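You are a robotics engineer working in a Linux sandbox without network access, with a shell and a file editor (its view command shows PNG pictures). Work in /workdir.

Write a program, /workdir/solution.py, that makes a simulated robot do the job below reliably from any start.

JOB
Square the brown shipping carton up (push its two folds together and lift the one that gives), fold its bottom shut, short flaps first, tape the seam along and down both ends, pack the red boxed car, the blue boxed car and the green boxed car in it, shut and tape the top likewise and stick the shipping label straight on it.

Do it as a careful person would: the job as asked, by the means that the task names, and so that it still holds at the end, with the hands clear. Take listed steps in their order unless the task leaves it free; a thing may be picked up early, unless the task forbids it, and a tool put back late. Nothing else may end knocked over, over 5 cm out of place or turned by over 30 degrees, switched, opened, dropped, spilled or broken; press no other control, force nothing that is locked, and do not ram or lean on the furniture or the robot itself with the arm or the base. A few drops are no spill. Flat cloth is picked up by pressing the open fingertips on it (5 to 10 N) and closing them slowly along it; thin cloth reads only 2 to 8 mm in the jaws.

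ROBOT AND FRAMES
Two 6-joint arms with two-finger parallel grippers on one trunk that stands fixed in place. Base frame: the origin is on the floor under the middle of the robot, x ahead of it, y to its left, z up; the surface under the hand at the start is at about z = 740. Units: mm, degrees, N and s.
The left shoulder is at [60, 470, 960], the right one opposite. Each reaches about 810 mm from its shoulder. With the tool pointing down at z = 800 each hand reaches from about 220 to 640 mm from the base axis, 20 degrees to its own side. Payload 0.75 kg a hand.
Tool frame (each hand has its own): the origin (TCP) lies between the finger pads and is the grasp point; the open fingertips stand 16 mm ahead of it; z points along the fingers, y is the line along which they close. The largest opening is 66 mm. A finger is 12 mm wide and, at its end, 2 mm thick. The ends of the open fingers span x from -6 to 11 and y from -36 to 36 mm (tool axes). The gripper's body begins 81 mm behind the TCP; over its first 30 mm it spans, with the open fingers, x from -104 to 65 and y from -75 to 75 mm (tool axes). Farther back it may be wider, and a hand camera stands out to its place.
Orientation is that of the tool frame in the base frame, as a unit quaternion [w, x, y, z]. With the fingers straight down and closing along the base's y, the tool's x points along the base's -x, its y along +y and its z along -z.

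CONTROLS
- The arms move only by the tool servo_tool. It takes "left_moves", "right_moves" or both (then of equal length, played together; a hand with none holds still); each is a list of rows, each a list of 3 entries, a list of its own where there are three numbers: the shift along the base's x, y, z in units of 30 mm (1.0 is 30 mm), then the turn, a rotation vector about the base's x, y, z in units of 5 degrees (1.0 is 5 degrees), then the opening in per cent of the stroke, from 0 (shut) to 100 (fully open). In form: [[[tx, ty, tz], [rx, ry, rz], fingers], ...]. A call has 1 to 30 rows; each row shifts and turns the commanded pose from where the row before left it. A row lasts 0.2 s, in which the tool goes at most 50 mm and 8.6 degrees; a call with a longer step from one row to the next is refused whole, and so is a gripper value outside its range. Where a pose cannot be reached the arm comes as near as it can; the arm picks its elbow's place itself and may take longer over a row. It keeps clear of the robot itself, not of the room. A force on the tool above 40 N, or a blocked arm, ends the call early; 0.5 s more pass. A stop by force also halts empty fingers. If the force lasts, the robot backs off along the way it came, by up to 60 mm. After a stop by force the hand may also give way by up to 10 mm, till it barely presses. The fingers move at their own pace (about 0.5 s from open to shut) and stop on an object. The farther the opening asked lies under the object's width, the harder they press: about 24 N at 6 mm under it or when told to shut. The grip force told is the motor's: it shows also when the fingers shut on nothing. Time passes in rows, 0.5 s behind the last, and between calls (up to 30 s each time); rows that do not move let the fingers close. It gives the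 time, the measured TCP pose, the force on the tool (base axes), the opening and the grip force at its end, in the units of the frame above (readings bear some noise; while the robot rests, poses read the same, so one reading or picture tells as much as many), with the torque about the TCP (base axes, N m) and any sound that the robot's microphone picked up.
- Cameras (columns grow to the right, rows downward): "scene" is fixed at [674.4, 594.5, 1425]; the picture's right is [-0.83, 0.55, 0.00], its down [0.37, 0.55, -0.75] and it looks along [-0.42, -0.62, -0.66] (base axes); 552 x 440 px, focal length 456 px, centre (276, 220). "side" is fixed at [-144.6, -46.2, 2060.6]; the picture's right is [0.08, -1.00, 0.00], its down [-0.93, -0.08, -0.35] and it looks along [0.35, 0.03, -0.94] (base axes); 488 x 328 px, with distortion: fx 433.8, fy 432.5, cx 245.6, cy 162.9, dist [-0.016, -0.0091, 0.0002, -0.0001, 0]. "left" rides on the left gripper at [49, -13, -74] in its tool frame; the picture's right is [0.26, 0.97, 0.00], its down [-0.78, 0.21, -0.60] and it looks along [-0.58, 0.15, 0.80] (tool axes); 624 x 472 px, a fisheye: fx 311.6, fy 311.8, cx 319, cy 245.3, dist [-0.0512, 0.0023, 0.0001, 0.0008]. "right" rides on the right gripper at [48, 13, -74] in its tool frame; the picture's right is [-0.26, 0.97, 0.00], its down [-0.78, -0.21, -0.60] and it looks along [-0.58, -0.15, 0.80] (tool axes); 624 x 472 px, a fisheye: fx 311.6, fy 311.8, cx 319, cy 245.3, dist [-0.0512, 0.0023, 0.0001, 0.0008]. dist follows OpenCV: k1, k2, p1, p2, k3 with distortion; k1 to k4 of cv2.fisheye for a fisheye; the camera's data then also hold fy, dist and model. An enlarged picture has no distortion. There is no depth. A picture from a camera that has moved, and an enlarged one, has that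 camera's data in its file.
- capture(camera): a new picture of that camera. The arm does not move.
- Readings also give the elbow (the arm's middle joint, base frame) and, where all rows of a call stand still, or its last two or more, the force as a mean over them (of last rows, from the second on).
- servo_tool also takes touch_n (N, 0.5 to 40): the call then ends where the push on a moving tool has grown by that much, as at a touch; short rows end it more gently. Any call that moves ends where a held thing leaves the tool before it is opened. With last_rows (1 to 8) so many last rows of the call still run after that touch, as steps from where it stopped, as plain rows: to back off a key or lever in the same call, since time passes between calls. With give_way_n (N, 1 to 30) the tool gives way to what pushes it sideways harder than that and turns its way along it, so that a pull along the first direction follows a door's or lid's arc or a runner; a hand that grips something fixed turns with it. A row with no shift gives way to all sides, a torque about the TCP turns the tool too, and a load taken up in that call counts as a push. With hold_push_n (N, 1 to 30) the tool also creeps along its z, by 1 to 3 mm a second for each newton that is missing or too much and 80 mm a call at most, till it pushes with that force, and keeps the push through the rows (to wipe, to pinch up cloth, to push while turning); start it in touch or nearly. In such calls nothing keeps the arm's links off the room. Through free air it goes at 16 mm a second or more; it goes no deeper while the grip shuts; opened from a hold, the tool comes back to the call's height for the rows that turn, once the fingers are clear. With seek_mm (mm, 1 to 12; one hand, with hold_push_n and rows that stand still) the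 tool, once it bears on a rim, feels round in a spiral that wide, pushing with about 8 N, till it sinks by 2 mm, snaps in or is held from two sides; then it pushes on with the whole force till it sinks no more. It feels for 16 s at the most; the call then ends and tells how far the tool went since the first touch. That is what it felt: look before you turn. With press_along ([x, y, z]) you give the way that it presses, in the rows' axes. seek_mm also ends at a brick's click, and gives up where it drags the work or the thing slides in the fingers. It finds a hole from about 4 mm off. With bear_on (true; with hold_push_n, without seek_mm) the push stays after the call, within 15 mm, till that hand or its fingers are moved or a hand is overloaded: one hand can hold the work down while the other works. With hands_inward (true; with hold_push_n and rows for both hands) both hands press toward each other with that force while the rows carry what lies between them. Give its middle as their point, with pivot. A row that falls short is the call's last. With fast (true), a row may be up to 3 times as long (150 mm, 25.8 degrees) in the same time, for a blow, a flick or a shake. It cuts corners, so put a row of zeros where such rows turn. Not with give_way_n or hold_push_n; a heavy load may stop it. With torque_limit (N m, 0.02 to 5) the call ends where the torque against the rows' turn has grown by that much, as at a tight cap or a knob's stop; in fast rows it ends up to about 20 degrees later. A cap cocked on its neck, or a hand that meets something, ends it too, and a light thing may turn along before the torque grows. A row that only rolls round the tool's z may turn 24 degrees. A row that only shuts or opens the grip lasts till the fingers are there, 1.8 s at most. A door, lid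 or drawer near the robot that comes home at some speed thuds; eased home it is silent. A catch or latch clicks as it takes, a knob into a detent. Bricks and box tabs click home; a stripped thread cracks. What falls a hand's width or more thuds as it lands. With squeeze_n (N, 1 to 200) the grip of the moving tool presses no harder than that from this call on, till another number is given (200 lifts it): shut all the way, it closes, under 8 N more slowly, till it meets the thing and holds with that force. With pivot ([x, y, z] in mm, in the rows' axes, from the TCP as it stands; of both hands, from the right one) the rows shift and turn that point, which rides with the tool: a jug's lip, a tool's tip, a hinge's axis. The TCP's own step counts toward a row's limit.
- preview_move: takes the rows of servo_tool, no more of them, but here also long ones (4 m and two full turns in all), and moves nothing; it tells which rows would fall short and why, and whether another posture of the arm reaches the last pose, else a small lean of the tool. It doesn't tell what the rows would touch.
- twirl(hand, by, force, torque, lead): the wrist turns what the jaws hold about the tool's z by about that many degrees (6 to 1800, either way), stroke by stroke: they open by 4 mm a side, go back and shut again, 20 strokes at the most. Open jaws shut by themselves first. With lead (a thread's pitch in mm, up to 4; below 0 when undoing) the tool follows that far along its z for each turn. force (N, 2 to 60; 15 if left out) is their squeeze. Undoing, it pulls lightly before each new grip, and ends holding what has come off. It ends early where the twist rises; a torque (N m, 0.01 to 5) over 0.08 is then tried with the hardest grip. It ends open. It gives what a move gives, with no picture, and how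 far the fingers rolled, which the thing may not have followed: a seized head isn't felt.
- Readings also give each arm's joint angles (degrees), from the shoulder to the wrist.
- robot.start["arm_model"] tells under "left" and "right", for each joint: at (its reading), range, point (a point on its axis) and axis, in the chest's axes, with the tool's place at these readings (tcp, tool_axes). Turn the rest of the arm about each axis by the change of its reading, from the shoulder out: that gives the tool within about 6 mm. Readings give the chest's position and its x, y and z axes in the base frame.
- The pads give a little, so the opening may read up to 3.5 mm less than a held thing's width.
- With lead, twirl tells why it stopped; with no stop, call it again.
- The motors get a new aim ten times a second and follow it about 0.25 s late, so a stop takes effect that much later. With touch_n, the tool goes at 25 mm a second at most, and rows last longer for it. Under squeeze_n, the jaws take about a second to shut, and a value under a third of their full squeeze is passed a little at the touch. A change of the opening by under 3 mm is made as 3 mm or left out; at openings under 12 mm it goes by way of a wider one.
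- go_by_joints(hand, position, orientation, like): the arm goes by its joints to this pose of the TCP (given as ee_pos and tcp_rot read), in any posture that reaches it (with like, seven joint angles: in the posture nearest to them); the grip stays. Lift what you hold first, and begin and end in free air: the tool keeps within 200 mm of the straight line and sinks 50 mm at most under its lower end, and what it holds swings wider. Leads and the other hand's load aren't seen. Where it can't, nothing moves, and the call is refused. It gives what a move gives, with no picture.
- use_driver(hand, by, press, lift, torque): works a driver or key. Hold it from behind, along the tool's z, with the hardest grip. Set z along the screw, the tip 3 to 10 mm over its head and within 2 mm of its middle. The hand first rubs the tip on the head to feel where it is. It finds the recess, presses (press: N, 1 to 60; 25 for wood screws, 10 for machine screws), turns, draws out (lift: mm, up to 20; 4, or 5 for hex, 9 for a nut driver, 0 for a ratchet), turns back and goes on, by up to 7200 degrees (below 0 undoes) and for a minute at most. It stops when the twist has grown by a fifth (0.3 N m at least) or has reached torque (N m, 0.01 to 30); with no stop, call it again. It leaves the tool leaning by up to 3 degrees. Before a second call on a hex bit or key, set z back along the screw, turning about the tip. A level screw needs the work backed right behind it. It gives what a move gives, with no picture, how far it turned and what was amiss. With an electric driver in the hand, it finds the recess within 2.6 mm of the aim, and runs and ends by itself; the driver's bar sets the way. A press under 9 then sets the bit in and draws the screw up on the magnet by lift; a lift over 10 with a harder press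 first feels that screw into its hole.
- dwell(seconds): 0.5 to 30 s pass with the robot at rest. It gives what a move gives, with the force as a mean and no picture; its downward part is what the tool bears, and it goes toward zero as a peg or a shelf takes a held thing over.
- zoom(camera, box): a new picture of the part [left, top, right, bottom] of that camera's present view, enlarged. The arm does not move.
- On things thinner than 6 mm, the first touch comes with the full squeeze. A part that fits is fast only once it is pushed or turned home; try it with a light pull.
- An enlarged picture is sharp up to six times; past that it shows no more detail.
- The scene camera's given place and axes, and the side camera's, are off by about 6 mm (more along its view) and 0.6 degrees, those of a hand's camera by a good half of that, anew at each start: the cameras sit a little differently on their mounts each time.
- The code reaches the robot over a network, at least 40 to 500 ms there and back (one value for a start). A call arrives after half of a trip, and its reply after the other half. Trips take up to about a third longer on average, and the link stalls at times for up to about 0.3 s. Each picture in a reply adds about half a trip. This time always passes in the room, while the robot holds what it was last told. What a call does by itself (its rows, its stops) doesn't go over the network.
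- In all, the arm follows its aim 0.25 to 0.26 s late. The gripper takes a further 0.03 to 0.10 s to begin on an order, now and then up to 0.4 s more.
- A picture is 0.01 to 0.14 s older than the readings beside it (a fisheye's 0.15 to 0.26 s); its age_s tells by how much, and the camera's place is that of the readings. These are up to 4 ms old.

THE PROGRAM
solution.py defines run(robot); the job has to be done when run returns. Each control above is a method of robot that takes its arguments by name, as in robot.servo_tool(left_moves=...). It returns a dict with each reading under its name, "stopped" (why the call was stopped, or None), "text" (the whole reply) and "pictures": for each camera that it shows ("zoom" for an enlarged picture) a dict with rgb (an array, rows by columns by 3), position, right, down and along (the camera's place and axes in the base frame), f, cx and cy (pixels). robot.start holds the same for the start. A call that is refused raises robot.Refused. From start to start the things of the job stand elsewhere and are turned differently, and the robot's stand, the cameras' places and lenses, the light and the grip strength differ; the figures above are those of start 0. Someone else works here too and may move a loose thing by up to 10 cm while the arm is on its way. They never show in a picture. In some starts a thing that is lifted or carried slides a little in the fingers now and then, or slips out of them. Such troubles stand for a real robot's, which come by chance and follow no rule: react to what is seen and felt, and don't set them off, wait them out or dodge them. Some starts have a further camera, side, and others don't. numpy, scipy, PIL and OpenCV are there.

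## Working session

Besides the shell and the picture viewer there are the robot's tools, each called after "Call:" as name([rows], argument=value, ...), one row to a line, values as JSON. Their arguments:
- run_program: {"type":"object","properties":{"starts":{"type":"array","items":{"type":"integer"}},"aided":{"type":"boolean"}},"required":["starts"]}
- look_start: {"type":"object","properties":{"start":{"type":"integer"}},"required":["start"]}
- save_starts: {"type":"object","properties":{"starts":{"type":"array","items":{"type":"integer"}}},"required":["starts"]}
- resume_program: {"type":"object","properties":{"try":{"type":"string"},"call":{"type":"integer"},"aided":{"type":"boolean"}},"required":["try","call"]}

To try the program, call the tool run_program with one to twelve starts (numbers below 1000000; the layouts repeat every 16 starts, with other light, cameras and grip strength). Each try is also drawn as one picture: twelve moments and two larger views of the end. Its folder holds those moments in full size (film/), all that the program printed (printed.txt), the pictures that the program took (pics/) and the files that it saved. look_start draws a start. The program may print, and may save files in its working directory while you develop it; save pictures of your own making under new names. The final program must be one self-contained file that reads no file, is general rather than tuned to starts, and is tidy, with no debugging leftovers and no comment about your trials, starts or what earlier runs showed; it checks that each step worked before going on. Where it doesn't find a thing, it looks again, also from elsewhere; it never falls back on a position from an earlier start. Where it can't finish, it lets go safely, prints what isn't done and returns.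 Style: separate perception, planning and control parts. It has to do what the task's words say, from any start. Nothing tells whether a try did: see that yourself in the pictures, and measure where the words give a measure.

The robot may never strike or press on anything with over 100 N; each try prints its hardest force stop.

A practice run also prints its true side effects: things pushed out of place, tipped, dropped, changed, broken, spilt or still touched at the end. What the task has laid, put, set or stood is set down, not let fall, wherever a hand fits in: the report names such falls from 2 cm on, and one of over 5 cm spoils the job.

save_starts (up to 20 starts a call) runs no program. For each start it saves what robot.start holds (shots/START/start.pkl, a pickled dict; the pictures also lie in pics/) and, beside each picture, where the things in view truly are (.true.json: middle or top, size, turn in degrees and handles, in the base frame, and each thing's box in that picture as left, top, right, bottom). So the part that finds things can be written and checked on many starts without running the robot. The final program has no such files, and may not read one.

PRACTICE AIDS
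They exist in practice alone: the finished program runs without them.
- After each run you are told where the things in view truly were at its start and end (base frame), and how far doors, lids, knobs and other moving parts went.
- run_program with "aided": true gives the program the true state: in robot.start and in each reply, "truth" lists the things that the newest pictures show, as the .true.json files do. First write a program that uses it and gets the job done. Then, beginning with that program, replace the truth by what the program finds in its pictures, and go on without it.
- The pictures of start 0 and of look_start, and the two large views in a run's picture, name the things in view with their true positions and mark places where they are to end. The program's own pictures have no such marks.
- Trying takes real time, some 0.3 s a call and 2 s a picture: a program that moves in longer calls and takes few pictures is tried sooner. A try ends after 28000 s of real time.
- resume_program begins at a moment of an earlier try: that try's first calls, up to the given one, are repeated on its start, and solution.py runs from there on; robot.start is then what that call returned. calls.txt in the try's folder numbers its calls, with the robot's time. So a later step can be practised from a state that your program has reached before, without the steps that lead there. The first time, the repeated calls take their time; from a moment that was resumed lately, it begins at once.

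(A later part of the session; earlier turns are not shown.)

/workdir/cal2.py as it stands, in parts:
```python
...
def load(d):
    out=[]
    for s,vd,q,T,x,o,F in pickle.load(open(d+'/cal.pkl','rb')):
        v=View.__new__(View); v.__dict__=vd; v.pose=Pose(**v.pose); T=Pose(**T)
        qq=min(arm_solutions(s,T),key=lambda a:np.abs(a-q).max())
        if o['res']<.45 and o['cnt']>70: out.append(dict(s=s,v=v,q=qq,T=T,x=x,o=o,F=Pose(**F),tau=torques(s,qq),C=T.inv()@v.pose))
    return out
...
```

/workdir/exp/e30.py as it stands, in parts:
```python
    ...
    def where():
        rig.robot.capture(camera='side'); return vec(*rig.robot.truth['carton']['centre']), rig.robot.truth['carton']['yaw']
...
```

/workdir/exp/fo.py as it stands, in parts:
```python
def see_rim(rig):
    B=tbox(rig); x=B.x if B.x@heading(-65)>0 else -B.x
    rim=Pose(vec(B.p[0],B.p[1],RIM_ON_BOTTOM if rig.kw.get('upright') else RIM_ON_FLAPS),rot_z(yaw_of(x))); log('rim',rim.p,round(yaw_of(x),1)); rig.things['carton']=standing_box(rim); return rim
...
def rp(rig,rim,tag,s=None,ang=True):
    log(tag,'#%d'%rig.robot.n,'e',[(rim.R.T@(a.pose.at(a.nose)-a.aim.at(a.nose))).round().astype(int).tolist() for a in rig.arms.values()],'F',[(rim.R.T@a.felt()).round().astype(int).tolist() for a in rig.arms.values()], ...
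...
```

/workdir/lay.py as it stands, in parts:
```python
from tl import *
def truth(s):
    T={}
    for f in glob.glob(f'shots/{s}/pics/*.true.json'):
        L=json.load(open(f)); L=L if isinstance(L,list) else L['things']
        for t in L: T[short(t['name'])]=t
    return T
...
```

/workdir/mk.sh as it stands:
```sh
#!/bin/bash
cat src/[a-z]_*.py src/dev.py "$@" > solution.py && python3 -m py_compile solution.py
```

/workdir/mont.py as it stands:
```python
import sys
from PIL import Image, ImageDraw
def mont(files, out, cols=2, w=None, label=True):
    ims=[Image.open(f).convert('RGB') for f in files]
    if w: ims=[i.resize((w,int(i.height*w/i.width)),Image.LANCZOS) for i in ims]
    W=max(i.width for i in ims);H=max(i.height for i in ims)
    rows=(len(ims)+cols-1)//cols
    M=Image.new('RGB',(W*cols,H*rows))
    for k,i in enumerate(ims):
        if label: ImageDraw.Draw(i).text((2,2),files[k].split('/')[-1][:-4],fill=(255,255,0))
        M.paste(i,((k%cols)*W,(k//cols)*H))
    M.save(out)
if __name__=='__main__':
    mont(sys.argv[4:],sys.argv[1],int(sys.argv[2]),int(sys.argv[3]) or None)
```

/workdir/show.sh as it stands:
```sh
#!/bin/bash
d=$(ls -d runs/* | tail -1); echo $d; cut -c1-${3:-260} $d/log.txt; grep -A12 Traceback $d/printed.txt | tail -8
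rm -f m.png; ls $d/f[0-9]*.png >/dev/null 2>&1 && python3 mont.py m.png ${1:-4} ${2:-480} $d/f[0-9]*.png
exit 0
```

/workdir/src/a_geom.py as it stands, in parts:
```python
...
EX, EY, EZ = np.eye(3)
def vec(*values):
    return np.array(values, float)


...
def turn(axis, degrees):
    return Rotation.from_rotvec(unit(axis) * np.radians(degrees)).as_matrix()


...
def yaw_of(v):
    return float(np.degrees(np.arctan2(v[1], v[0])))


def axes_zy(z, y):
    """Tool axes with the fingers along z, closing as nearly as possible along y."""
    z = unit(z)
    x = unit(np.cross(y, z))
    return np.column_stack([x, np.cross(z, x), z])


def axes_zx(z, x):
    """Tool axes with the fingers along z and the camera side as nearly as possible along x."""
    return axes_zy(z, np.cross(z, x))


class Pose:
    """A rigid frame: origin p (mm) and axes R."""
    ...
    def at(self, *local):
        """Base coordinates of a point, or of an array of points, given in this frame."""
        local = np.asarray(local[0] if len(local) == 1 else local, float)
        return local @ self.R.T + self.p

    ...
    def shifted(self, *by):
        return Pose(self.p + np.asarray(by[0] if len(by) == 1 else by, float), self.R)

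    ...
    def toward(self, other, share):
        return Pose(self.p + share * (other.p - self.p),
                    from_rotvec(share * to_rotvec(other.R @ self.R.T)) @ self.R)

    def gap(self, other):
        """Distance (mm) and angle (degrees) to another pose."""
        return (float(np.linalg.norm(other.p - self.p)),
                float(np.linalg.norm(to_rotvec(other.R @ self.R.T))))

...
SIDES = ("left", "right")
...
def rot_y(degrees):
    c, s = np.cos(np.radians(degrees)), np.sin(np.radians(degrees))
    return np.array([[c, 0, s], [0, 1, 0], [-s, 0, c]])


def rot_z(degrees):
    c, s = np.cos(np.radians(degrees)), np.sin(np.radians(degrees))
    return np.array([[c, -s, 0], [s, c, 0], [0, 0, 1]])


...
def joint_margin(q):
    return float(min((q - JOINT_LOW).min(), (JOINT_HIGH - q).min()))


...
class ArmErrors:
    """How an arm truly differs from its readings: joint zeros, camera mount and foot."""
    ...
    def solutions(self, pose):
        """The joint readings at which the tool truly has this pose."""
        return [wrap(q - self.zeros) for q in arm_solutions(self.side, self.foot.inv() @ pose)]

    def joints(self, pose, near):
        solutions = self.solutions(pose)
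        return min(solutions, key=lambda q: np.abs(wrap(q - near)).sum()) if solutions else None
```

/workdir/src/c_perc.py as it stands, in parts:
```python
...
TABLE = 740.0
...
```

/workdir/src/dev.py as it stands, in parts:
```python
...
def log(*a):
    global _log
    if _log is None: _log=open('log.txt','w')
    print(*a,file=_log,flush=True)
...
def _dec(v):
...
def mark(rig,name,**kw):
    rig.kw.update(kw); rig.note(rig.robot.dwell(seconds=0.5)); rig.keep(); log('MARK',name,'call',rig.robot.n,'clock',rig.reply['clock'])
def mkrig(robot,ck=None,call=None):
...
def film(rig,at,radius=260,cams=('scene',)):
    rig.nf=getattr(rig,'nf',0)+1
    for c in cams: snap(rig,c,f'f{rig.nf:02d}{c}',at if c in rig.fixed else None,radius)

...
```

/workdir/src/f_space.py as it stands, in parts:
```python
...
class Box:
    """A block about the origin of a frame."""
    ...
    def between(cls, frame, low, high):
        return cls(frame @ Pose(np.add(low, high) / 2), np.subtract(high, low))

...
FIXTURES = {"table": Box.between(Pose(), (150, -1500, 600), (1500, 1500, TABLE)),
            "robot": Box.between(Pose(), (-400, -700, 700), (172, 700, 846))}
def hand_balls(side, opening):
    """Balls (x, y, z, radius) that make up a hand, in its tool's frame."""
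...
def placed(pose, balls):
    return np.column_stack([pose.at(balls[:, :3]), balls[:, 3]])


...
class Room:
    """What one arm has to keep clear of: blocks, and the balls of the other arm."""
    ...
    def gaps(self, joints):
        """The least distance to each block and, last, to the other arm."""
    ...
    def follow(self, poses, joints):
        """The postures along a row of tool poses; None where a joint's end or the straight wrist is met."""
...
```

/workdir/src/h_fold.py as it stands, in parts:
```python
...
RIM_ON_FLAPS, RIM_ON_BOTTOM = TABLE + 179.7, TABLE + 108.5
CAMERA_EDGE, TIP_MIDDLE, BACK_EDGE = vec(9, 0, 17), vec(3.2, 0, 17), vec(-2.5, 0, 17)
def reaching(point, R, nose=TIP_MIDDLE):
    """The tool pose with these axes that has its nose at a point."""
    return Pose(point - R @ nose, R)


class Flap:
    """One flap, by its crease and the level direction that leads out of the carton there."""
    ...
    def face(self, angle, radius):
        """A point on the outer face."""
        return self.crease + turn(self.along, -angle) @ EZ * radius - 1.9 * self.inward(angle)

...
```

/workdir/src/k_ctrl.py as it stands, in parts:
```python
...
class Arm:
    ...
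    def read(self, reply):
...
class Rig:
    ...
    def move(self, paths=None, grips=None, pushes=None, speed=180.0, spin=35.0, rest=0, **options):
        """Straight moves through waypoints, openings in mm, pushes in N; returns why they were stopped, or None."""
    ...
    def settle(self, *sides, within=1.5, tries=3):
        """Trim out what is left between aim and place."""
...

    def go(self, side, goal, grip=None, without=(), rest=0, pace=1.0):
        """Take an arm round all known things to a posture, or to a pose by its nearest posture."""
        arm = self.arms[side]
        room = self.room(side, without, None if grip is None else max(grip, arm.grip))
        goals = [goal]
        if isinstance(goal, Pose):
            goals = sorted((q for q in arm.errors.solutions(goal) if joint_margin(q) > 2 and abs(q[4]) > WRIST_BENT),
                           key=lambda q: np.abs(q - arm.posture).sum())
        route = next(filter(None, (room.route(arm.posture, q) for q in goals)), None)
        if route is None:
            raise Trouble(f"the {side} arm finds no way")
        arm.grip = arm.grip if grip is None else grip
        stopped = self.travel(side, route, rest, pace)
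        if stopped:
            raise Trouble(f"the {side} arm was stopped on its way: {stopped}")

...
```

View /workdir/m.png

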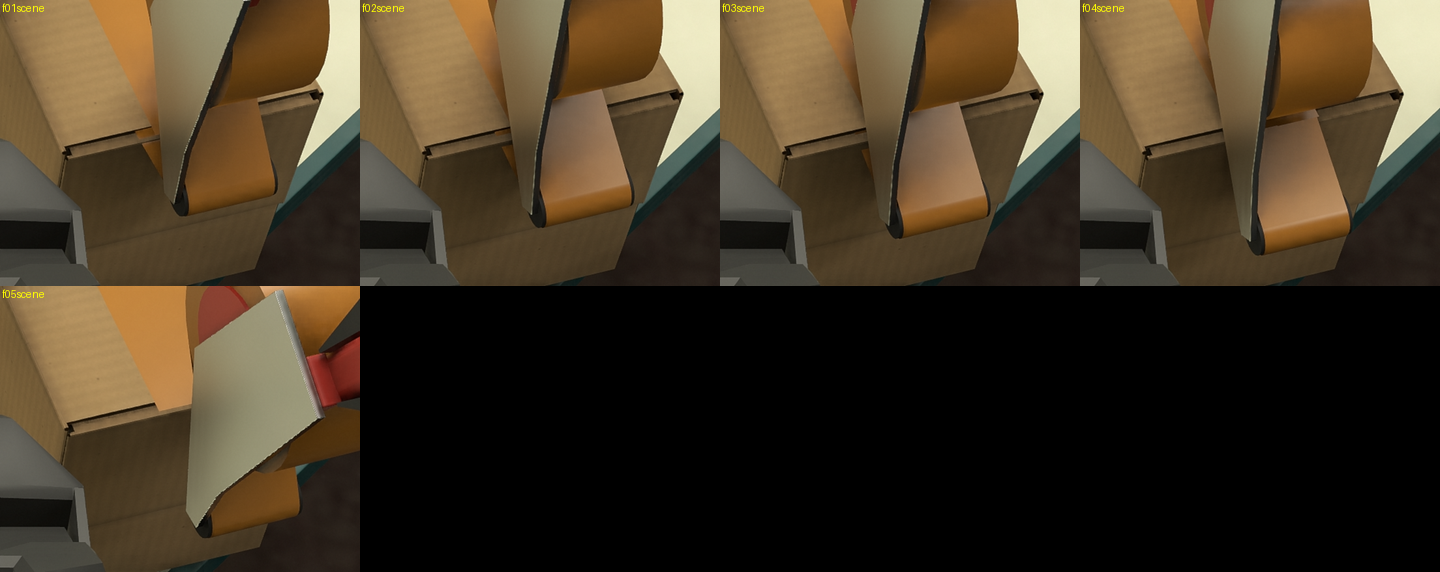

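```bash
cd /workdir && cat > t3.py <<'E'
exec(open('tl.py').read())
from scipy.optimize import differential_evolution as de
hb=hand_balls('left',58)
def clear(B,spread=0):
    x,y,z,r=B.T; out=[]
    for c,half,top,z0,sp in ((x,100,178.7,104.7,0),(y,72.5,181.6,108.5,spread)):
        a=np.radians(sp); d=np.abs(c)-half; h=z-z0
        t=d*np.sin(a)+h*np.cos(a); n=-d*np.cos(a)+h*np.sin(a); L=top-z0
        g=np.where(t>L,np.hypot(t-L,np.where(n>0,n,np.maximum(-n-3.75,0))),np.where(t>0,n,np.where(h>0,np.hypot(d,h),-d)))
        out.append((g-r).min())
    return min(out)
def config(v,cx,drop,depth=17):
    tilt,off,roll,yaw,cy=v
    # car frame: x across, y along; tool y = car x
    R=axes_zy(turn(EX,tilt)@-EZ,EX); T=Pose(vec(0,off,43-depth)-R@vec(3,0,17),R)
    C=Pose((cx,cy,7.5+drop+26*abs(np.sin(np.radians(roll)))),rot_z(yaw)@rot_y(roll))
    corners=C.at(np.array([(a,b,c) for a in(-26,26) for b in(-61,61) for c in (0,43)],float))
    return placed(C@T,hb),corners
for spread in (0,15,30):
  for cx in (0,30,60):
    for drop in (0,15,30,42):
        def f(v):
            B,c=config(v,cx,drop); return -min(clear(B,spread),72.5-np.abs(c[:,1]).max()+3,100-np.abs(c[:,0]).max()+3)
        r=de(f,[(-45,45),(-45,45),(-25,25),(-12,12),(-8,8)],seed=0,maxiter=40,popsize=10,tol=1e-3)
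        print(spread,cx,drop,round(-r.fun,1),r.x.round())
E
python3 t3.py
```

```text
0 0 0 -1.8 [-20. -20.  -8. -12.   1.]
0 0 15 3.9 [-24. -17.  -7.  12.  -3.]
0 0 30 10.9 [-26. -32.   5.   9.  -0.]
0 0 42 14.5 [-28. -42.  -3.  -0.   0.]
0 30 0 -1.4 [-20.  -1.  -6.  12.  -6.]
0 30 15 3.9 [-24. -23.  -8.  12.   5.]
0 30 30 10.6 [-27. -38. -10.  -9.  -0.]
0 30 42 14.5 [-28. -41. -14.  -0.  -0.]
0 60 0 -1.7 [-21.  -4. -14.  12.  -2.]
0 60 15 3.0 [-24. -10. -16.  12.  -4.]
0 60 30 8.9 [-28. -27. -20.   9.   1.]
0 60 42 14.0 [-29. -40. -24.   0.   0.]
15 0 0 13.1 [-28. -37.  -4.   1.  -1.]
15 0 15 14.5 [-31. -43.  -3.  -0.   0.]
15 0 30 14.5 [-27. -45.   2.  -0.  -0.]
15 0 42 14.5 [-23. -37.  -3.   0.   0.]
15 30 0 13.1 [-28. -39. -12.  -1.   1.]
15 30 15 14.5 [-28. -41. -14.  -0.   0.]
15 30 30 14.5 [-24. -33. -16.  -0.  -0.]
15 30 42 14.5 [-15. -24. -17.  -0.   0.]
15 60 0 11.3 [-28. -32. -23.   6.   1.]
15 60 15 14.5 [-30. -42. -25.  -0.   0.]
15 60 30 14.5 [-24. -31. -25.  -0.  -0.]
15 60 42 14.5 [-13. -14. -22.  -0.   0.]
30 0 0 14.5 [-30. -42.  -2.  -0.  -0.]
30 0 15 14.5 [-13. -17.  -2.  -0.  -0.]
30 0 30 14.5 [-24. -29.   1.   0.  -0.]
30 0 42 14.5 [ 6. 32. -1. -0.  0.]
30 30 0 14.5 [-28. -45. -15.  -0.   0.]
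30 30 15 14.5 [-26. -43. -12.   0.  -0.]
30 30 30 14.5 [-20. -25. -15.   0.   0.]
30 30 42 14.5 [ -8.  -8. -11.  -0.  -0.]
30 60 0 14.5 [-24. -41. -24.   0.   0.]
30 60 15 14.5 [-17. -26. -23.  -0.  -0.]
30 60 30 14.5 [-16. -28. -24.  -0.  -0.]
30 60 42 14.5 [-12.  -7. -24.  -0.  -0.]
```

```bash
cd /workdir && python3 - <<'E'
s=open('src/k_ctrl.py').read()
s=s.replace('''    def go(self, side, goal,''','''    def best_posture(self, side, poses, without=(), opening=None):
        """The posture at the first of these poses from which an arm follows them best, and the room it then has."""
        room, best = self.room(side, without, opening, alone=True), (None, -np.inf)
        poses = [a.toward(b, share) for a, b in zip(poses, poses[1:] + poses[-1:])
                 for share in np.arange(0, 1, 1 / np.ceil(max(np.divide(a.gap(b), (40, 15))) + 1e-6))]
        for first in self.arms[side].errors.solutions(poses[0]):
            postures = room.follow(poses, first)
            if postures:
                score = min(min(room.gaps(q).min(), 2 * joint_margin(q), 2 * (q[2] - 20), 2 * abs(q[4]) - 10, 30)
                            for q in postures) - np.abs(first - self.arms[side].posture).sum() / 100
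                best = max(best, (first, score), key=lambda pair: pair[1])
        return best

    def go(self, side, goal,''')
open('src/k_ctrl.py','w').write(s)
E
cat > src/i_turn.py <<'E'


# ---------------------------------------------------------------- planning: turning the carton over
#
# The body is a frame in the middle between the walls, x along the seam and z toward the open end.

HALF_BODY = vec(103.75, 76.25, 55.2)
OPEN_END = 126.4
BODY_CORNERS = np.array([(x, y, z) for x in (-HALF_BODY[0], HALF_BODY[0]) for y in (-HALF_BODY[1], HALF_BODY[1])
                         for z in (-HALF_BODY[2], OPEN_END)])


def set_on_table(body, height=0.0):
    return body.shifted(0, 0, TABLE + height - body.at(BODY_CORNERS)[:, 2].min())


def body_box(body):
    return Box.between(body, BODY_CORNERS[0], BODY_CORNERS[-1])


class QuarterTurn:
    """Both hands press the long walls at one spot and roll the carton over by a right angle."""

    def __init__(self, body, spot, goal, lean):
        self.body, self.spot, self.goal, self.lean = body, spot, goal, lean
        self.camera = goal.R.T @ -EZ
        self.facing = {"left": np.sign(body.y[1]), "right": -np.sign(body.y[1])}

    def carton(self, share, height):
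        """The body part of the way round, so high over the table."""
        R = self.body.toward(self.goal, share).R
        spot = (1 - share) * self.body.at(self.spot) + share * self.goal.at(self.spot)
        return set_on_table(Pose(spot - R @ self.spot, R), height)

    def inward(self, side, share):
        return -self.facing[side] * self.carton(share, 0).y

    def hand(self, side, share, height=0.0, gap=0.0):
        body, inward = self.carton(share, height), self.inward(side, share)
        lean = self.lean * max(0.0, 4 * share - 3)
        R = axes_zx(turn(np.cross(EZ, inward), lean) @ inward, body.R @ self.camera)
        return reaching(body.at(self.spot) - inward * (HALF_BODY[1] + gap + 0.1 * lean), R)

    def path(self, side):
        """From touching the walls to just before the carton is set down."""
        return [self.hand(side, share, 20) for share in np.linspace(0, 1, 7)]


def quarter_turns(body, station, sense):
    """The two turns that take the carton from standing on its flaps to standing on its bottom at the station."""
    axis = station.y * np.sign(station.y @ body.y)
    down = np.column_stack([np.cross(axis, -EZ), axis, -EZ])
    middle, upright = (set_on_table(Pose(station.p, turn(station.y, sense * angle) @ down)) for angle in (90, 180))
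    along = 45 * np.sign(middle.x[2])
    return QuarterTurn(body, vec(along, 0, -21), middle, 0), QuarterTurn(middle, vec(along, 0, 37), upright, 12)
E
cat > exp/e45.py <<'E'
def run(robot):
    rig=mkrig(robot,'065_start1',313); rim=see_rim(rig); L,R=rig.left,rig.right
    station=Pose((380,-30,0),rot_z(-28)); body=set_on_table(Pose(rim.p,rim.R@rot_y(180)))
    for a in rig.arms.values(): a.nose=TIP_MIDDLE
    best=None
    for sense in (1,-1):
        turns=quarter_turns(body,station,sense)
        sc=[[rig.best_posture(k,[t.hand(k,0,0,25)]+t.path(k)+[t.hand(k,1,0,25)],('carton',),50) for k in SIDES] for t in turns]
        log('plan',sense,sc); m=min(x[1] for y in sc for x in y)
        if best is None or m>best[0]: best=(m,turns)
    for t in best[1]:
        rig.things['carton']=body_box(t.body)
        for k in SIDES:
            q,_=rig.best_posture(k,[t.hand(k,0,0,25)]+t.path(k),('carton',),50); rig.go(k,q,grip=50,rest=2)
        rig.settle(*SIDES); P=lambda sh,f,up=0: {k:f*t.inward(k,sh)+up*EZ for k in SIDES}
        s=rig.move({k:t.hand(k,0) for k in SIDES},speed=40); s=rig.move(pushes=P(0,8),rest=2); rp(rig,station,'press',s)
        s=rig.move({k:t.path(k)[:1] for k in SIDES},pushes=P(0,8,.6),speed=50,rest=1); rp(rig,station,'lift',s)
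        s=rig.move({k:t.path(k)[1:] for k in SIDES},pushes=P(1,8,.6),speed=70,spin=25,rest=1); rp(rig,station,'turned',s); film(rig,t.goal.p,200)
        s=rig.move({k:t.hand(k,1,-2) for k in SIDES},pushes=P(1,7),speed=30,rest=1); rp(rig,station,'down',s)
        rig.move(pushes=P(1,0),rest=1); s=rig.move({k:t.hand(k,1,5,25) for k in SIDES},speed=40,rest=1); rp(rig,station,'free',s)
    rig.things['carton']=body_box(t.goal); rig.kw['upright']=True; see_rim(rig); mark(rig,'upright'); film(rig,t.goal.p,200)
E
./mk.sh exp/sq.py exp/fo.py exp/e45.py && python3 dry.py
```

```text
plan 1 [[(array([ 23.9,  50.8,  86.1, -95.7, -93.8, -43.1]), np.float64(14.80867546752319)), (array([ 55.6,  31.3, 143.4, -10.1, -86.6, -95.1]), np.float64(11.862290595980628))], [(None, -inf), (array([ 54.1,  30.6, 146.1, -11.5, -88.6, -95.3]), np.float64(-7.773937743308748))]]
plan -1 [[(None, -inf), (array([ 34.7,  32.2, 137.3, -31.4, -82.8,  89.5]), np.float64(8.342365584202925))], [(array([ 26.1,  65. ,  54.3,  86.5,  91.6, -25.5]), np.float64(7.179745182937115)), (array([ 35.6,  31.2, 141.1, -30.3, -85.1,  88. ]), np.float64(-1.8437876568386287))]]
  File "/workdir/dry.py", line 33, in <module>
    try: G['run'](m); print('dry ok',round(m.t),'s')
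         ~~~~~~~~^^^
  File "<string>", line 1307, in run
  File "<string>", line 1136, in go
  File "<string>", line 974, in go
Trouble: the right arm finds no way
```

```bash
cd /workdir && cat >> exp/fo.py <<'E'
def why(rig,side,poses,without=('carton',),opening=50):
    room=rig.room(side,without,opening,alone=True); n=room.names+['arm']; e=rig.arms[side].errors
    for q in e.solutions(poses[0]) or [None]:
        if q is None: log('plan',side,'out of reach'); return
        Q=[]
        for p in poses:
            q=e.joints(p,q)
            if q is None: break
            Q.append(q)
        Q=np.array(Q); g=np.min([room.gaps(q) for q in Q],0)
        log('plan',side,len(Q),'/',len(poses),' '.join(f'{a:.0f}..{b:.0f}' for a,b in zip(Q.min(0),Q.max(0))),' '.join(f'{n[k]}:{g[k]:.0f}' for k in np.argsort(g)[:2]))
E
python3 - <<'E'
s=open('exp/e45.py').read()
s=s.replace("log('plan',sense,sc);","[why(rig,k,[t.hand(k,0,0,25)]+t.path(k)+[t.hand(k,1,0,25)]) for t in turns for k in SIDES];")
open('exp/e45.py','w').write(s)
E
./mk.sh exp/sq.py exp/fo.py exp/e45.py && python3 dry.py; python3 - <<'E'
exec(open('/workdir/tl.py').read())
with open('/workdir/runs/065_start1/states.pkl','rb') as f:
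    while True:
        n,d=pickle.load(f)
        if n>=313: break
for k,b in _dec(d['things']).items(): print(k,b.frame.p,round(yaw_of(b.frame.x)),b.half*2)
E
```

```text
plan left 9 / 9 24..29 44..60 63..87 84..88 89..93 -164..178 table:67 green boxed car:76
plan left 9 / 9 24..29 44..60 63..87 -96..-92 -94..-91 -43..61 table:67 green boxed car:76
plan right 9 / 9 40..56 13..31 139..143 154..170 61..81 85..180 robot:15 red tape gun:35
plan right 9 / 9 40..56 13..31 139..143 -26..-10 -87..-66 -95..-0 robot:15 red tape gun:35
plan left 9 / 9 26..29 48..67 51..86 76..88 84..91 -166..177 table:50 blue boxed car:65
plan left 9 / 9 26..29 48..67 51..86 -104..-92 -93..-85 -42..67 table:50 blue boxed car:65
plan right 9 / 9 35..55 20..33 136..146 148..169 61..83 -179..178 red tape gun:-5 robot:15
plan right 9 / 9 35..55 20..33 136..146 -32..-11 -89..-67 -95..1 red tape gun:-5 robot:15
plan left 9 / 9 25..29 48..69 47..80 86..88 89..93 -129..-21 table:66 blue boxed car:68
plan left 9 / 9 25..29 48..69 47..80 -94..-92 -94..-91 51..159 table:66 blue boxed car:68
plan right 9 / 9 35..51 14..32 134..146 149..165 61..82 -165..177 red tape gun:12 robot:27
plan right 9 / 9 35..51 14..32 134..146 -31..-15 -87..-66 -5..92 red tape gun:12 robot:27
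plan left 9 / 9 26..29 49..65 54..87 78..88 80..92 -134..-24 table:50 blue boxed car:73
plan left 9 / 9 26..29 49..65 54..87 -102..-92 -93..-82 46..156 table:50 blue boxed car:73
plan right 9 / 9 36..56 21..33 137..145 150..170 64..79 -169..175 robot:2 red tape gun:13
plan right 9 / 9 36..56 21..33 137..145 -30..-10 -85..-70 -6..91 robot:2 red tape gun:13
  File "/workdir/dry.py", line 33, in <module>
    try: G['run'](m); print('dry ok',round(m.t),'s')
         ~~~~~~~~^^^
  File "<string>", line 1318, in run
  File "<string>", line 1136, in go
  File "<string>", line 974, in go
Trouble: the right arm finds no way

red boxed car [405. 366. 761.] -53 [122.  52.  43.]
blue boxed car [659. 246. 761.] -18 [122.  52.  43.]
green boxed car [543. 375. 761.] -80 [122.  52.  43.]
guide pillar [ 405. -655.  775.] -90 [16. 16. 70.]
cavity insert [ 560. -600.  753.] -87 [42. 36. 26.]
clamp bar [ 380. -755.  746.] -3 [ 26. 100.  12.]
leaflet [868.  84. 873.] -91 [420. 193. 265.]
label feeder [ 666. -362.  777.] -59 [120. 118.  75.]
carton [391.9 -24.  831.4] -28 [210.  156.  182.7]
red tape gun [ 402. -347.  769.] -70 [307. 125.  58.]
```

```bash
cd /workdir && cat >> src/i_turn.py <<'E'


# ---------------------------------------------------------------- planning: the tape gun
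#
# The gun's frame lies on the outer face of its side plate, x along the handle toward the roller and z along the roller.

def gun_boxes(gun):
    return {"gun handle": Box.between(gun, (-158, -12, 0), (-20, 12, 45)),
            "gun roll": Box.between(gun, (-21, -30, 0), (89, 80, 58)),
            "gun nose": Box.between(gun, (80, -50, 0), (152, 15, 58))}
E
sed -i "s/rim=see_rim(rig); L,R=rig.left,rig.right$/rim=see_rim(rig); L,R=rig.left,rig.right; rig.things.pop('red tape gun',0); rig.things.update(gun_boxes(rig.kw['G']))/; s/\[why(rig,k.*for k in SIDES\];/log('plan',sense,[[x[1] for x in y] for y in sc]);/" exp/e45.py && ./mk.sh exp/sq.py exp/fo.py exp/e45.py && python3 dry.py
```

```text
plan 1 [[np.float64(14.80867546752319), np.float64(11.862290595980628)], [-inf, np.float64(7.543313949629846)]]
plan -1 [[-inf, np.float64(21.342365584202923)], [np.float64(7.179745182937115), np.float64(-1.8437876568386287)]]
dry ok 53 s
```

```bash
cd /workdir && python3 - <<'E'
s=open('exp/e45.py').read()
a=s.index("    for sense in"); b=s.index("    for t in best")
s=s[:a]+'''    t0=time.time()
    for x,y,yaw,sense in [(x,y,yaw,sense) for x in (370,400,430) for y in (-30,10,50) for yaw in (-15,0,12) for sense in (1,-1)]:
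        turns=quarter_turns(body,Pose((x,y,0),rot_z(yaw)),sense)
        sc=[[rig.best_posture(k,[t.hand(k,0,0,25)]+t.path(k)+[t.hand(k,1,0,25)],('carton',),50)[1] for k in SIDES] for t in turns]
        m=np.min(sc)+np.mean(sc)/4
        if best is None or m>best[0]: best=(m,turns); station=Pose((x,y,0),rot_z(yaw)); log('plan',x,y,yaw,sense,np.array(sc).ravel())
    log('plan',time.time()-t0)
'''+s[b:]
s=s.replace("mark(rig,'upright'); film(rig,t.goal.p,200)","""mark(rig,'upright'); film(rig,t.goal.p,200)
    rim=Pose(vec(*station.p[:2],RIM_ON_BOTTOM),station.R) if 'dry' in sys.argv[0] else see_rim(rig)
    if rim.y[1]<0: rim=rim@Pose(R=rot_z(180))
    F={'left':Flap(rim,rim.y,True),'right':Flap(rim,-rim.y,True)}
    def inner(k,al,r,lean,gap=0):
        f=F[k]; return reaching(f.face(al,r)+(3.8+gap)*f.inward(al),axes_zx(turn(f.along,lean)@-EZ,-f.out),BACK_EDGE)
    for k in SIDES:
        rig.arms[k].nose=BACK_EDGE; q,sc=rig.best_posture(k,[inner(k,0,95,8,14),inner(k,0,58,8,14),inner(k,-45,58,25)],('carton',),50); log('plan',q,sc); rig.go(k,q,grip=50,rest=2)
    rig.settle(*SIDES); s=rig.move({k:inner(k,0,58,8,14) for k in SIDES},speed=60,rest=1); rp(rig,rim,'in',s); film(rig,rim.p,200)
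    for al,lean,f in ((0,8,0),(-8,8,5),(-25,12,6),(-45,25,6)):
        s=rig.move({k:inner(k,al,58,lean) for k in SIDES},pushes={k:-f*F[k].inward(al) for k in SIDES},speed=30,rest=1); rp(rig,rim,f'out{al}',s)
    film(rig,rim.p,200)
    s=rig.move({k:[inner(k,-15,60,12,6),inner(k,0,100,12,0)] for k in SIDES},pushes={k:0*EZ for k in SIDES},speed=50,rest=1); rp(rig,rim,'rel',s)
    mark(rig,'spread',rim=rim); film(rig,rim.p,200)""")
open('exp/e45.py','w').write(s)
E
./mk.sh exp/sq.py exp/fo.py exp/e45.py && python3 dry.py
```

```text
plan 370 -30 -15 1 [18.  11.9 26.1  5.6]
plan 370 -30 0 1 [18.  11.9 26.2 23.4]
plan 370 10 0 1 [18.  11.9 26.1 24.5]
plan 370 50 0 1 [18.  11.9 26.1 27.4]
plan 400 50 0 1 [18.  11.9 26.1 27.4]
plan 430 10 0 1 [18.  11.9 26.3 27.3]
plan 430 50 0 1 [18.  11.9 26.2 27.5]
plan 3.408109664916992
plan [ 42.8  30.1  66.5   3.8  77.7 134.9] 25.87668505367071
plan None -inf
  File "<string>", line 1146, in go
  File "<string>", line 982, in go
  File "<string>", line 982, in <genexpr>
  File "<string>", line 578, in route
  File "<string>", line 556, in gaps
  File "<string>", line 539, in arm_balls
TypeError: unsupported operand type(s) for +: 'NoneType' and 'float'
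```

```bash
cd /workdir && sed -i "s/for x in (370,400,430) for y in (-30,10,50)/for x in (370,400) for y in (-30,10)/; s/inner(k,0,95,8,14)/inner(k,0,90,14,20)/; s/inner(k,0,58,8,14)/inner(k,0,58,14,20)/g; s/((0,8,0),(-8,8,5),(-25,12,6),(-45,25,6))/((8,14,0),(0,14,5),(-20,16,6),(-45,25,6))/; s/inner(k,-15,60,12,6),inner(k,0,100,12,0)/inner(k,-15,60,14,12),inner(k,-10,100,14,10)/" exp/e45.py && ./mk.sh exp/sq.py exp/fo.py exp/e45.py && python3 dry.py
```

```text
plan 370 -30 -15 1 [18.  11.9 26.1  5.6]
plan 370 -30 0 1 [18.  11.9 26.2 23.4]
plan 370 10 0 1 [18.  11.9 26.1 24.5]
plan 400 -30 12 1 [18.  11.9 26.3 27.1]
plan 400 10 12 1 [18.  11.9 26.2 27.2]
plan 1.9506945610046387
plan [ 49.2  26.6  74.    5.2  66.9 152.1] 25.915965114536178
plan [ 47.8  36.6  57.3   8.8  76.2 117.7] 26.00748025658926
dry ok 78 s
```

Call:
resume_program(try="065_start1", call=313, aided=true)

```text
start 1: the program ran to its end; ended at 577 s after 70 calls; force stops 0; side effects: none; picture: runs/067_start1/film.png
truly, at the start (base frame, mm): brown shipping carton middle [495.0, 66.0, 742.0], turned -103.0 degrees; red boxed car middle [405.0, 366.0, 761.0], turned -53.0 degrees; brown shipping carton inside top [449.0, 76.0, 816.0], turned -103.0 degrees; blue boxed car middle [659.0, 246.0, 761.0], turned -18.0 degrees; green boxed car middle [543.0, 375.0, 761.0], turned -80.0 degrees; shipping label middle [643.0, -376.0, 815.0], turned -59.0 degrees; brown shipping carton left bottom flap middle [417.0, 112.0, 748.0], turned to 0.0 degrees (shut 90.0, open 0.0); brown shipping carton back bottom flap middle [375.0, -56.0, 751.0], turned to 0.0 degrees (shut 90.0, open 0.0); brown shipping carton front bottom flap middle [407.0, 86.0, 742.0], turned to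 0.0 degrees (shut 90.0, open 0.0); brown shipping carton left wall middle [501.0, 93.0, 748.0], turned to 2.0 degrees (shut 90.0, open 0.0); brown shipping carton back wall middle [463.0, -75.0, 751.0], turned to 178.0 degrees (shut 90.0, open 0.0); brown shipping carton left top flap middle [585.0, 74.0, 748.0], turned to 0.0 degrees (shut 90.0, open 0.0); brown shipping carton front top flap middle [583.0, 46.0, 742.0], turned to 0.0 degrees (shut 90.0, open 0.0); brown shipping carton back top flap middle [551.0, -95.0, 751.0], turned to 0.0 degrees (shut 90.0, open 0.0)
truly, at the end (base frame, mm): brown shipping carton middle [423.0, -62.0, 795.0], turned -168.0 degrees; red boxed car middle [405.0, 366.0, 761.0], turned -53.0 degrees; brown shipping carton inside top [407.0, 11.0, 748.0], turned -168.0 degrees; blue boxed car middle [659.0, 246.0, 761.0], turned -18.0 degrees; green boxed car middle [543.0, 375.0, 761.0], turned -80.0 degrees; shipping label middle [643.0, -376.0, 815.0], turned -59.0 degrees; brown shipping carton back top flap middle [388.0, 96.0, 883.0], turned to -20.9 degrees (shut 90.0, open 0.0); brown shipping carton front top flap middle [426.0, -74.0, 883.0], turned to -20.2 degrees (shut 90.0, open 0.0); brown shipping carton left top flap middle [506.0, 33.0, 881.0], turned to 0.0 degrees (shut 90.0, open 0.0); brown shipping carton right top flap middle [308.0, -11.0, 881.0], turned to 1.3 degrees (shut 90.0, open 0.0); brown shipping carton back wall middle [391.0, 83.0, 795.0], turned to 90.3 degrees (shut 90.0, open 0.0); brown shipping carton left wall middle [506.0, 33.0, 795.0], turned to 89.7 degrees (shut 90.0, open 0.0); brown shipping carton right wall middle [307.0, -11.0, 795.0], turned to 89.7 degrees (shut 90.0, open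 0.0); brown shipping carton front bottom flap middle [415.0, -26.0, 742.0], turned to 90.1 degrees (shut 90.0, open 0.0); brown shipping carton back bottom flap middle [399.0, 47.0, 742.0], turned to 90.0 degrees (shut 90.0, open 0.0); brown shipping carton left bottom flap middle [470.0, 25.0, 745.0], turned to 89.8 degrees (shut 90.0, open 0.0)
truly, parts that move: brown shipping carton left bottom flap turns from 90 (shut) to 0 (open) degrees: 0 at the start, 0 to 90 on the way, 89.8 at the end; brown shipping carton back bottom flap turns from 90 (shut) to 0 (open) degrees: 0 at the start, 0 to 90.3 on the way, 90 at the end; brown shipping carton front bottom flap turns from 90 (shut) to 0 (open) degrees: 0 at the start, 0 to 90.2 on the way, 90.1 at the end; brown shipping carton left wall turns from 90 (shut) to 0 (open) degrees: 2 at the start, 2 to 89.8 on the way, 89.7 at the end; brown shipping carton back wall turns from 90 (shut) to 0 (open) degrees: 178 at the start, 90.2 to 178 on the way, 90.3 at the end; brown shipping carton left top flap turns from 90 (shut) to 0 (open) degrees: 0 at the start, 0 to 0 on the way, 0 at the end; brown shipping carton front top flap turns from 90 (shut) to 0 (open) degrees: 0 at the start, -44.2 to 0.6 on the way, -20.2 at the end; brown shipping carton back top flap turns from 90 (shut) to 0 (open) degrees: 0 at the start, -45.3 to 1.5 on the way, -20.9 at the end
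```

```bash
cd /workdir && ./show.sh 3 400 200 | grep -v ^plan
```

```text
runs/067_start1
rim [390.2 -19.4 919.7] -28.0
press #323 e [[0, 0, 0], [1, 0, 1]] F [[-6, -5, 1], [-4, -4, 2]] ft [9, 12] gap 149  
     bbf=90.3 btf=1.5 fbf=90.2 lbf=90 lw=89.8 rbf=90 carton[357, -83, 867] y-28 t90
lift #325 e [[1, 0, -1], [1, 0, 1]] F [[-6, -5, 2], [-5, -5, 2]] ft [16, 11] gap 149  
     bbf=90.3 btf=1.5 fbf=90.2 lbf=90 lw=89.7 rbf=90 carton[357, -83, 887] y-28 t90
turned #327 e [[1, 0, 2], [0, 1, 1]] F [[-1, -5, 3], [-1, 7, 1]] ft [5, 12] gap 149  
     bbf=90.2 btf=1.4 fbf=90.2 lbf=89.9 lw=89.7 rbf=89.9 carton[422, -61, 865] y-44 t90
down #330 e [[1, -1, 4], [2, 0, 2]] F [[0, -7, -2], [1, 8, -1]] ft [9, 10] gap 149  
     bbf=90.2 btf=1.4 fbf=90.1 lbf=89.9 lw=89.7 rbf=89.9 carton[423, -61, 844] y42 t90
free #333 e [[0, 0, 0], [0, 1, -2]] F [[0, 0, -1], [0, 0, 1]] ft [12, 13] gap 199  
     bbf=90.2 btf=1.4 fbf=90.1 lbf=89.9 lw=89.7 rbf=89.9 carton[423, -61, 843] y102 t90
press #341 e [[0, -1, 0], [1, 1, 0]] F [[0, -6, 1], [-3, 5, 1]] ft [8, 8] gap 149  
     bbf=90.2 btf=1.4 fbf=90.1 lbf=89.9 lw=89.7 rbf=89.9 rtf=1.3 carton[424, -61, 844] y86 t90
lift #343 e [[-1, -2, -1], [0, 0, -2]] F [[0, -5, 0], [-2, 6, 0]] ft [11, 12] gap 148  
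     bbf=90.2 btf=1.4 fbf=90.1 lbf=89.8 lw=89.7 rbf=89.8 rtf=1.3 carton[423, -62, 863] y168 t90
turned #345 e [[1, 0, 4], [-1, 1, 2]] F [[0, -9, -4], [0, 7, -1]] ft [11, 13] gap 150  
     bbf=90.1 btf=1.4 fbf=90.1 lbf=89.8 lw=89.7 rbf=89.8 rtf=1.3 carton[427, -60, 804] y-168 t90
down #348 e [[3, 0, 5], [2, 2, 6]] F [[2, -12, -6], [-1, 6, -4]] ft [12, 11] gap 150  
     bbf=90.1 btf=1.4 fbf=90.1 lbf=89.8 lw=89.7 rbf=89.8 rtf=1.3 carton[423, -60, 795] y-168 t90
free #351 e [[0, 0, 0], [1, -1, -2]] F [[0, -1, -2], [0, 0, 1]] ft [12, 14] gap 200  
     bbf=90.1 btf=1.4 fbf=90.1 lbf=89.8 lw=89.7 rbf=89.8 rtf=1.3 carton[423, -60, 795] y-168 t90
rim [407.2  12.7 848.5] 12.0
MARK upright call 355 clock 541.4
rim [407.2  12.7 848.5] 12.0
in #368 e [[1, 0, 3], [1, -1, 2]] F [[-2, 3, -2], [-2, -1, 2]] ft [5, 4] gap 18  
     bbf=90.1 btf=1.4 fbf=90.1 lbf=89.8 lw=89.7 rtf=1.3 carton[423, -60, 795] y-168 t90
out8 #371 e [[1, -2, 1], [-1, 2, 0]] F [[2, -3, -4], [2, 1, 2]] ft [16, 19] gap 41  
     bbf=90.1 fbf=90.1 lbf=89.8 lw=89.7 rtf=1.3 carton[423, -61, 795] y-168 t90
out0 #373 e [[3, 0, 0], [2, -4, -1]] F [[1, 2, -2], [1, -3, 5]] ft [15, 18] gap 57  
     bbf=90.1 btf=-8.7 fbf=90.1 ftf=-10.2 lbf=89.8 lw=89.7 rtf=1.3 carton[425, -61, 795] y-168 t90
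out-20 #375 e [[0, 1, -2], [0, -1, -3]] F [[-1, 6, 1], [-3, -8, 13]] ft [17, 18] gap 104  
     bbf=90.1 btf=-25.3 fbf=90.1 ftf=-24.2 lbf=89.8 lw=89.7 rtf=1.3 carton[423, -61, 795] y-168 t90
out-45 #377 e [[1, -1, 1], [-1, 3, -1]] F [[-1, 7, 2], [-1, -7, 6]] ft [13, 16] gap 180  
     bbf=90 btf=-45.3 fbf=90.1 ftf=-44.2 lbf=89.8 lw=89.7 rtf=1.3 carton[423, -61, 795] y-168 t90
rel #380 e [[1, 0, -2], [-1, 2, -2]] F [[1, -2, 0], [-3, -3, 2]] ft [6, 6] gap 72  
     bbf=90 btf=-20.9 fbf=90.1 ftf=-20.2 lbf=89.8 lw=89.7 rtf=1.3 carton[423, -62, 795] y-168 t90
MARK spread call 382 clock 576.9
```

View /workdir/m.png

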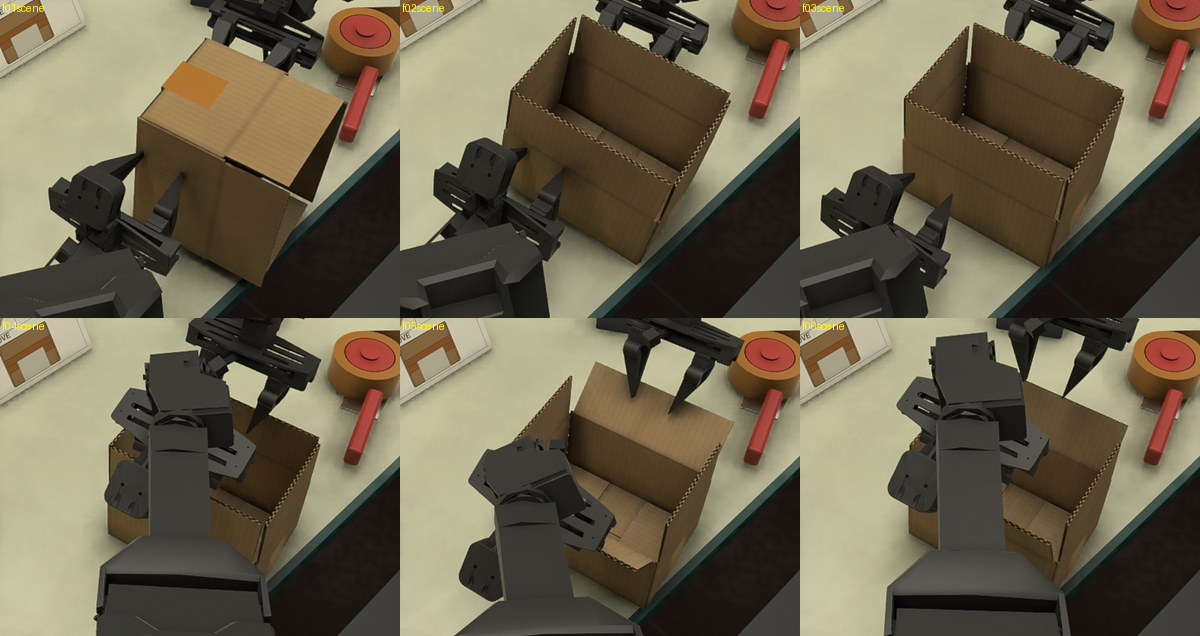

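```bash
cd /workdir && cat lay.py | head -12; cat > t3.py <<'E'
exec(open('tl.py').read())
src=open('lay.py').read(); exec(src[src.index('def truth'):src.index('\n',src.index('return',src.index('def truth')))])
def boxes(T): return {k:Box(Pose(t['centre'],rot_z(t['yaw'])),t['size']) for k,t in T.items() if 'size' in t and 'centre' in t and 'carton' not in k.replace('carton leaflet','') and 'shipping label' not in k}
for s in range(16):
    T=truth(s); B=boxes(T); out=f'{s:2d} '
    for k in [k for k in B if 'boxed car' in k]:
        C=B[k].frame; best=[]
        for side in SIDES:
          for flip in (0,180):
            for tilt in (28,):
                c=Pose(C.p,C.R@rot_z(flip)); P=reaching(c.at(-38,0,4.5),axes_zx(turn(c.y,tilt)@-EZ,c.x))
                room=Room(side,ArmErrors(side),hand_balls(side,66),{**FIXTURES,**{n:b for n,b in B.items() if n!=k}})
                for q in ArmErrors(side).solutions(P):
                    Q=room.follow([P,P.shifted(0,0,50),P.shifted(0,0,100)],q)
                    if Q: best.append((round(min(min(room.gaps(x)[1:].min(),2*joint_margin(x),2*(x[2]-20),50) for x in Q)),side[0],flip))
        out+=f"{k[0]}({C.p[0]:.0f},{C.p[1]:.0f},{yaw_of(C.x):.0f}) {sorted(best)[::-1][:1]} "
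    f=T['label feeder']; print(out,'F',[int(v) for v in f['centre'][:2]],int(f['yaw']))
E
python3 t3.py
```

```text
from tl import *
def truth(s):
    T={}
    for f in glob.glob(f'shots/{s}/pics/*.true.json'):
        L=json.load(open(f)); L=L if isinstance(L,list) else L['things']
        for t in L: T[short(t['name'])]=t
    return T
if __name__=='__main__':
    ims=[]
    for s in range(16):
        T=truth(s); st_=pickle.load(open(f'shots/{s}/start.pkl','rb')); v=View(st_['pictures']['side'])
        sc=.4; F=Pose((0,0,740),rot_z(-90)); im=np.ascontiguousarray(rectify(v,F,(-560,560),(100,900),sc))
 0 r(226,232,85) [(-10, 'l', 180)] b(338,291,-85) [(31, 'l', 180)] g(529,259,63) [(45, 'l', 180)]  F [456, -285] -77Traceback (most recent call last):
  File "/workdir/t3.py", line 17, in <module>
    f=T['label feeder']; print(out,'F',[int(v) for v in f['centre'][:2]],int(f['yaw']))
      ~^^^^^^^^^^^^^^^^
KeyError: 'label feeder'
```

```bash
cd /workdir && sed -i "s/f=T\['label feeder'\]/f=T['shipping label']/; s/f\['centre'\]/f.get('centre',f.get('top'))/" t3.py && python3 t3.py | sed "s/[][']//g"; python3 -c "
from lay import *
T=truth(0); print(T['shipping label'],T['label feeder'],T['red tape gun'],T['red boxed car'],T['leaflet'])"
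```

```text
 0 r(226,232,85) (-10, l, 180) b(338,291,-85) (31, l, 180) g(529,259,63) (45, l, 180)  F 430, -291 -77
 1 r(405,366,-53) (50, l, 180) b(659,246,-18) (16, l, 180) g(543,375,-80) (44, l, 0)  F 643, -376 -59
 2 r(266,432,66) (23, l, 0) b(566,397,73) (34, l, 180) g(435,401,145) (49, l, 0)  F 587, -175 -87
 3 r(436,219,-98) (38, l, 180) b(334,365,173)  g(546,235,-79) (34, l, 180)  F 598, -407 -60
 4 r(308,383,-74) (19, l, 0) b(395,399,-92) (20, l, 0) g(531,328,-60) (50, l, 180)  F 584, -281 -66
 5 r(303,210,111) (27, l, 0) b(410,213,-78) (26, l, 0) g(550,184,-19) (48, l, 180)  F 558, -328 -95
 6 r(327,379,77) (30, l, 0) b(433,349,-83) (29, l, 0) g(528,276,80) (21, l, 0)  F 568, -198 -95
 7 r(245,134,-101) (1, l, 180) b(378,247,-83) (50, l, 180) g(567,296,70) (36, l, 180)  F 592, -358 -96
 8 r(311,351,-67) (31, l, 0) b(420,283,87) (28, l, 0) g(566,316,82) (42, l, 0)  F 557, -245 -60
 9 r(347,313,-91) (38, l, 180) b(464,335,89) (38, l, 180) g(599,337,-129) (39, l, 0)  F 571, -284 -86
10 r(361,307,109) (38, l, 180) b(472,301,-92) (32, l, 0) g(662,250,-142)   F 531, -282 -99
11 r(325,276,-79) (50, l, 180) b(458,332,110) (50, l, 180) g(686,193,-168)   F 596, -418 -126
12 r(241,247,-84) (-4, l, 0) b(469,177,89) (30, l, 180) g(442,316,145) (20, l, 0)  F 527, -355 -97
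13 r(278,318,112) (26, l, 0) b(385,369,-90) (45, l, 0) g(575,412,74) (46, l, 180)  F 502, -176 -66
14 r(266,329,-86) (18, l, 0) b(458,335,-95) (50, l, 180) g(548,107,-98) (15, l, 180)  F 497, -310 -62
15 r(367,376,-109) (28, l, 180) b(466,371,-89) (25, l, 180) g(628,326,-43) (38, l, 180)  F 639, -302 -127Traceback (most recent call last):
  File "<string>", line 3, in <module>
    T=truth(0); print(T['shipping label'],T['label feeder'],T['red tape gun'],T['red boxed car'],T['leaflet'])
                                                            ~^^^^^^^^^^^^^^^^
KeyError: 'red tape gun'
```

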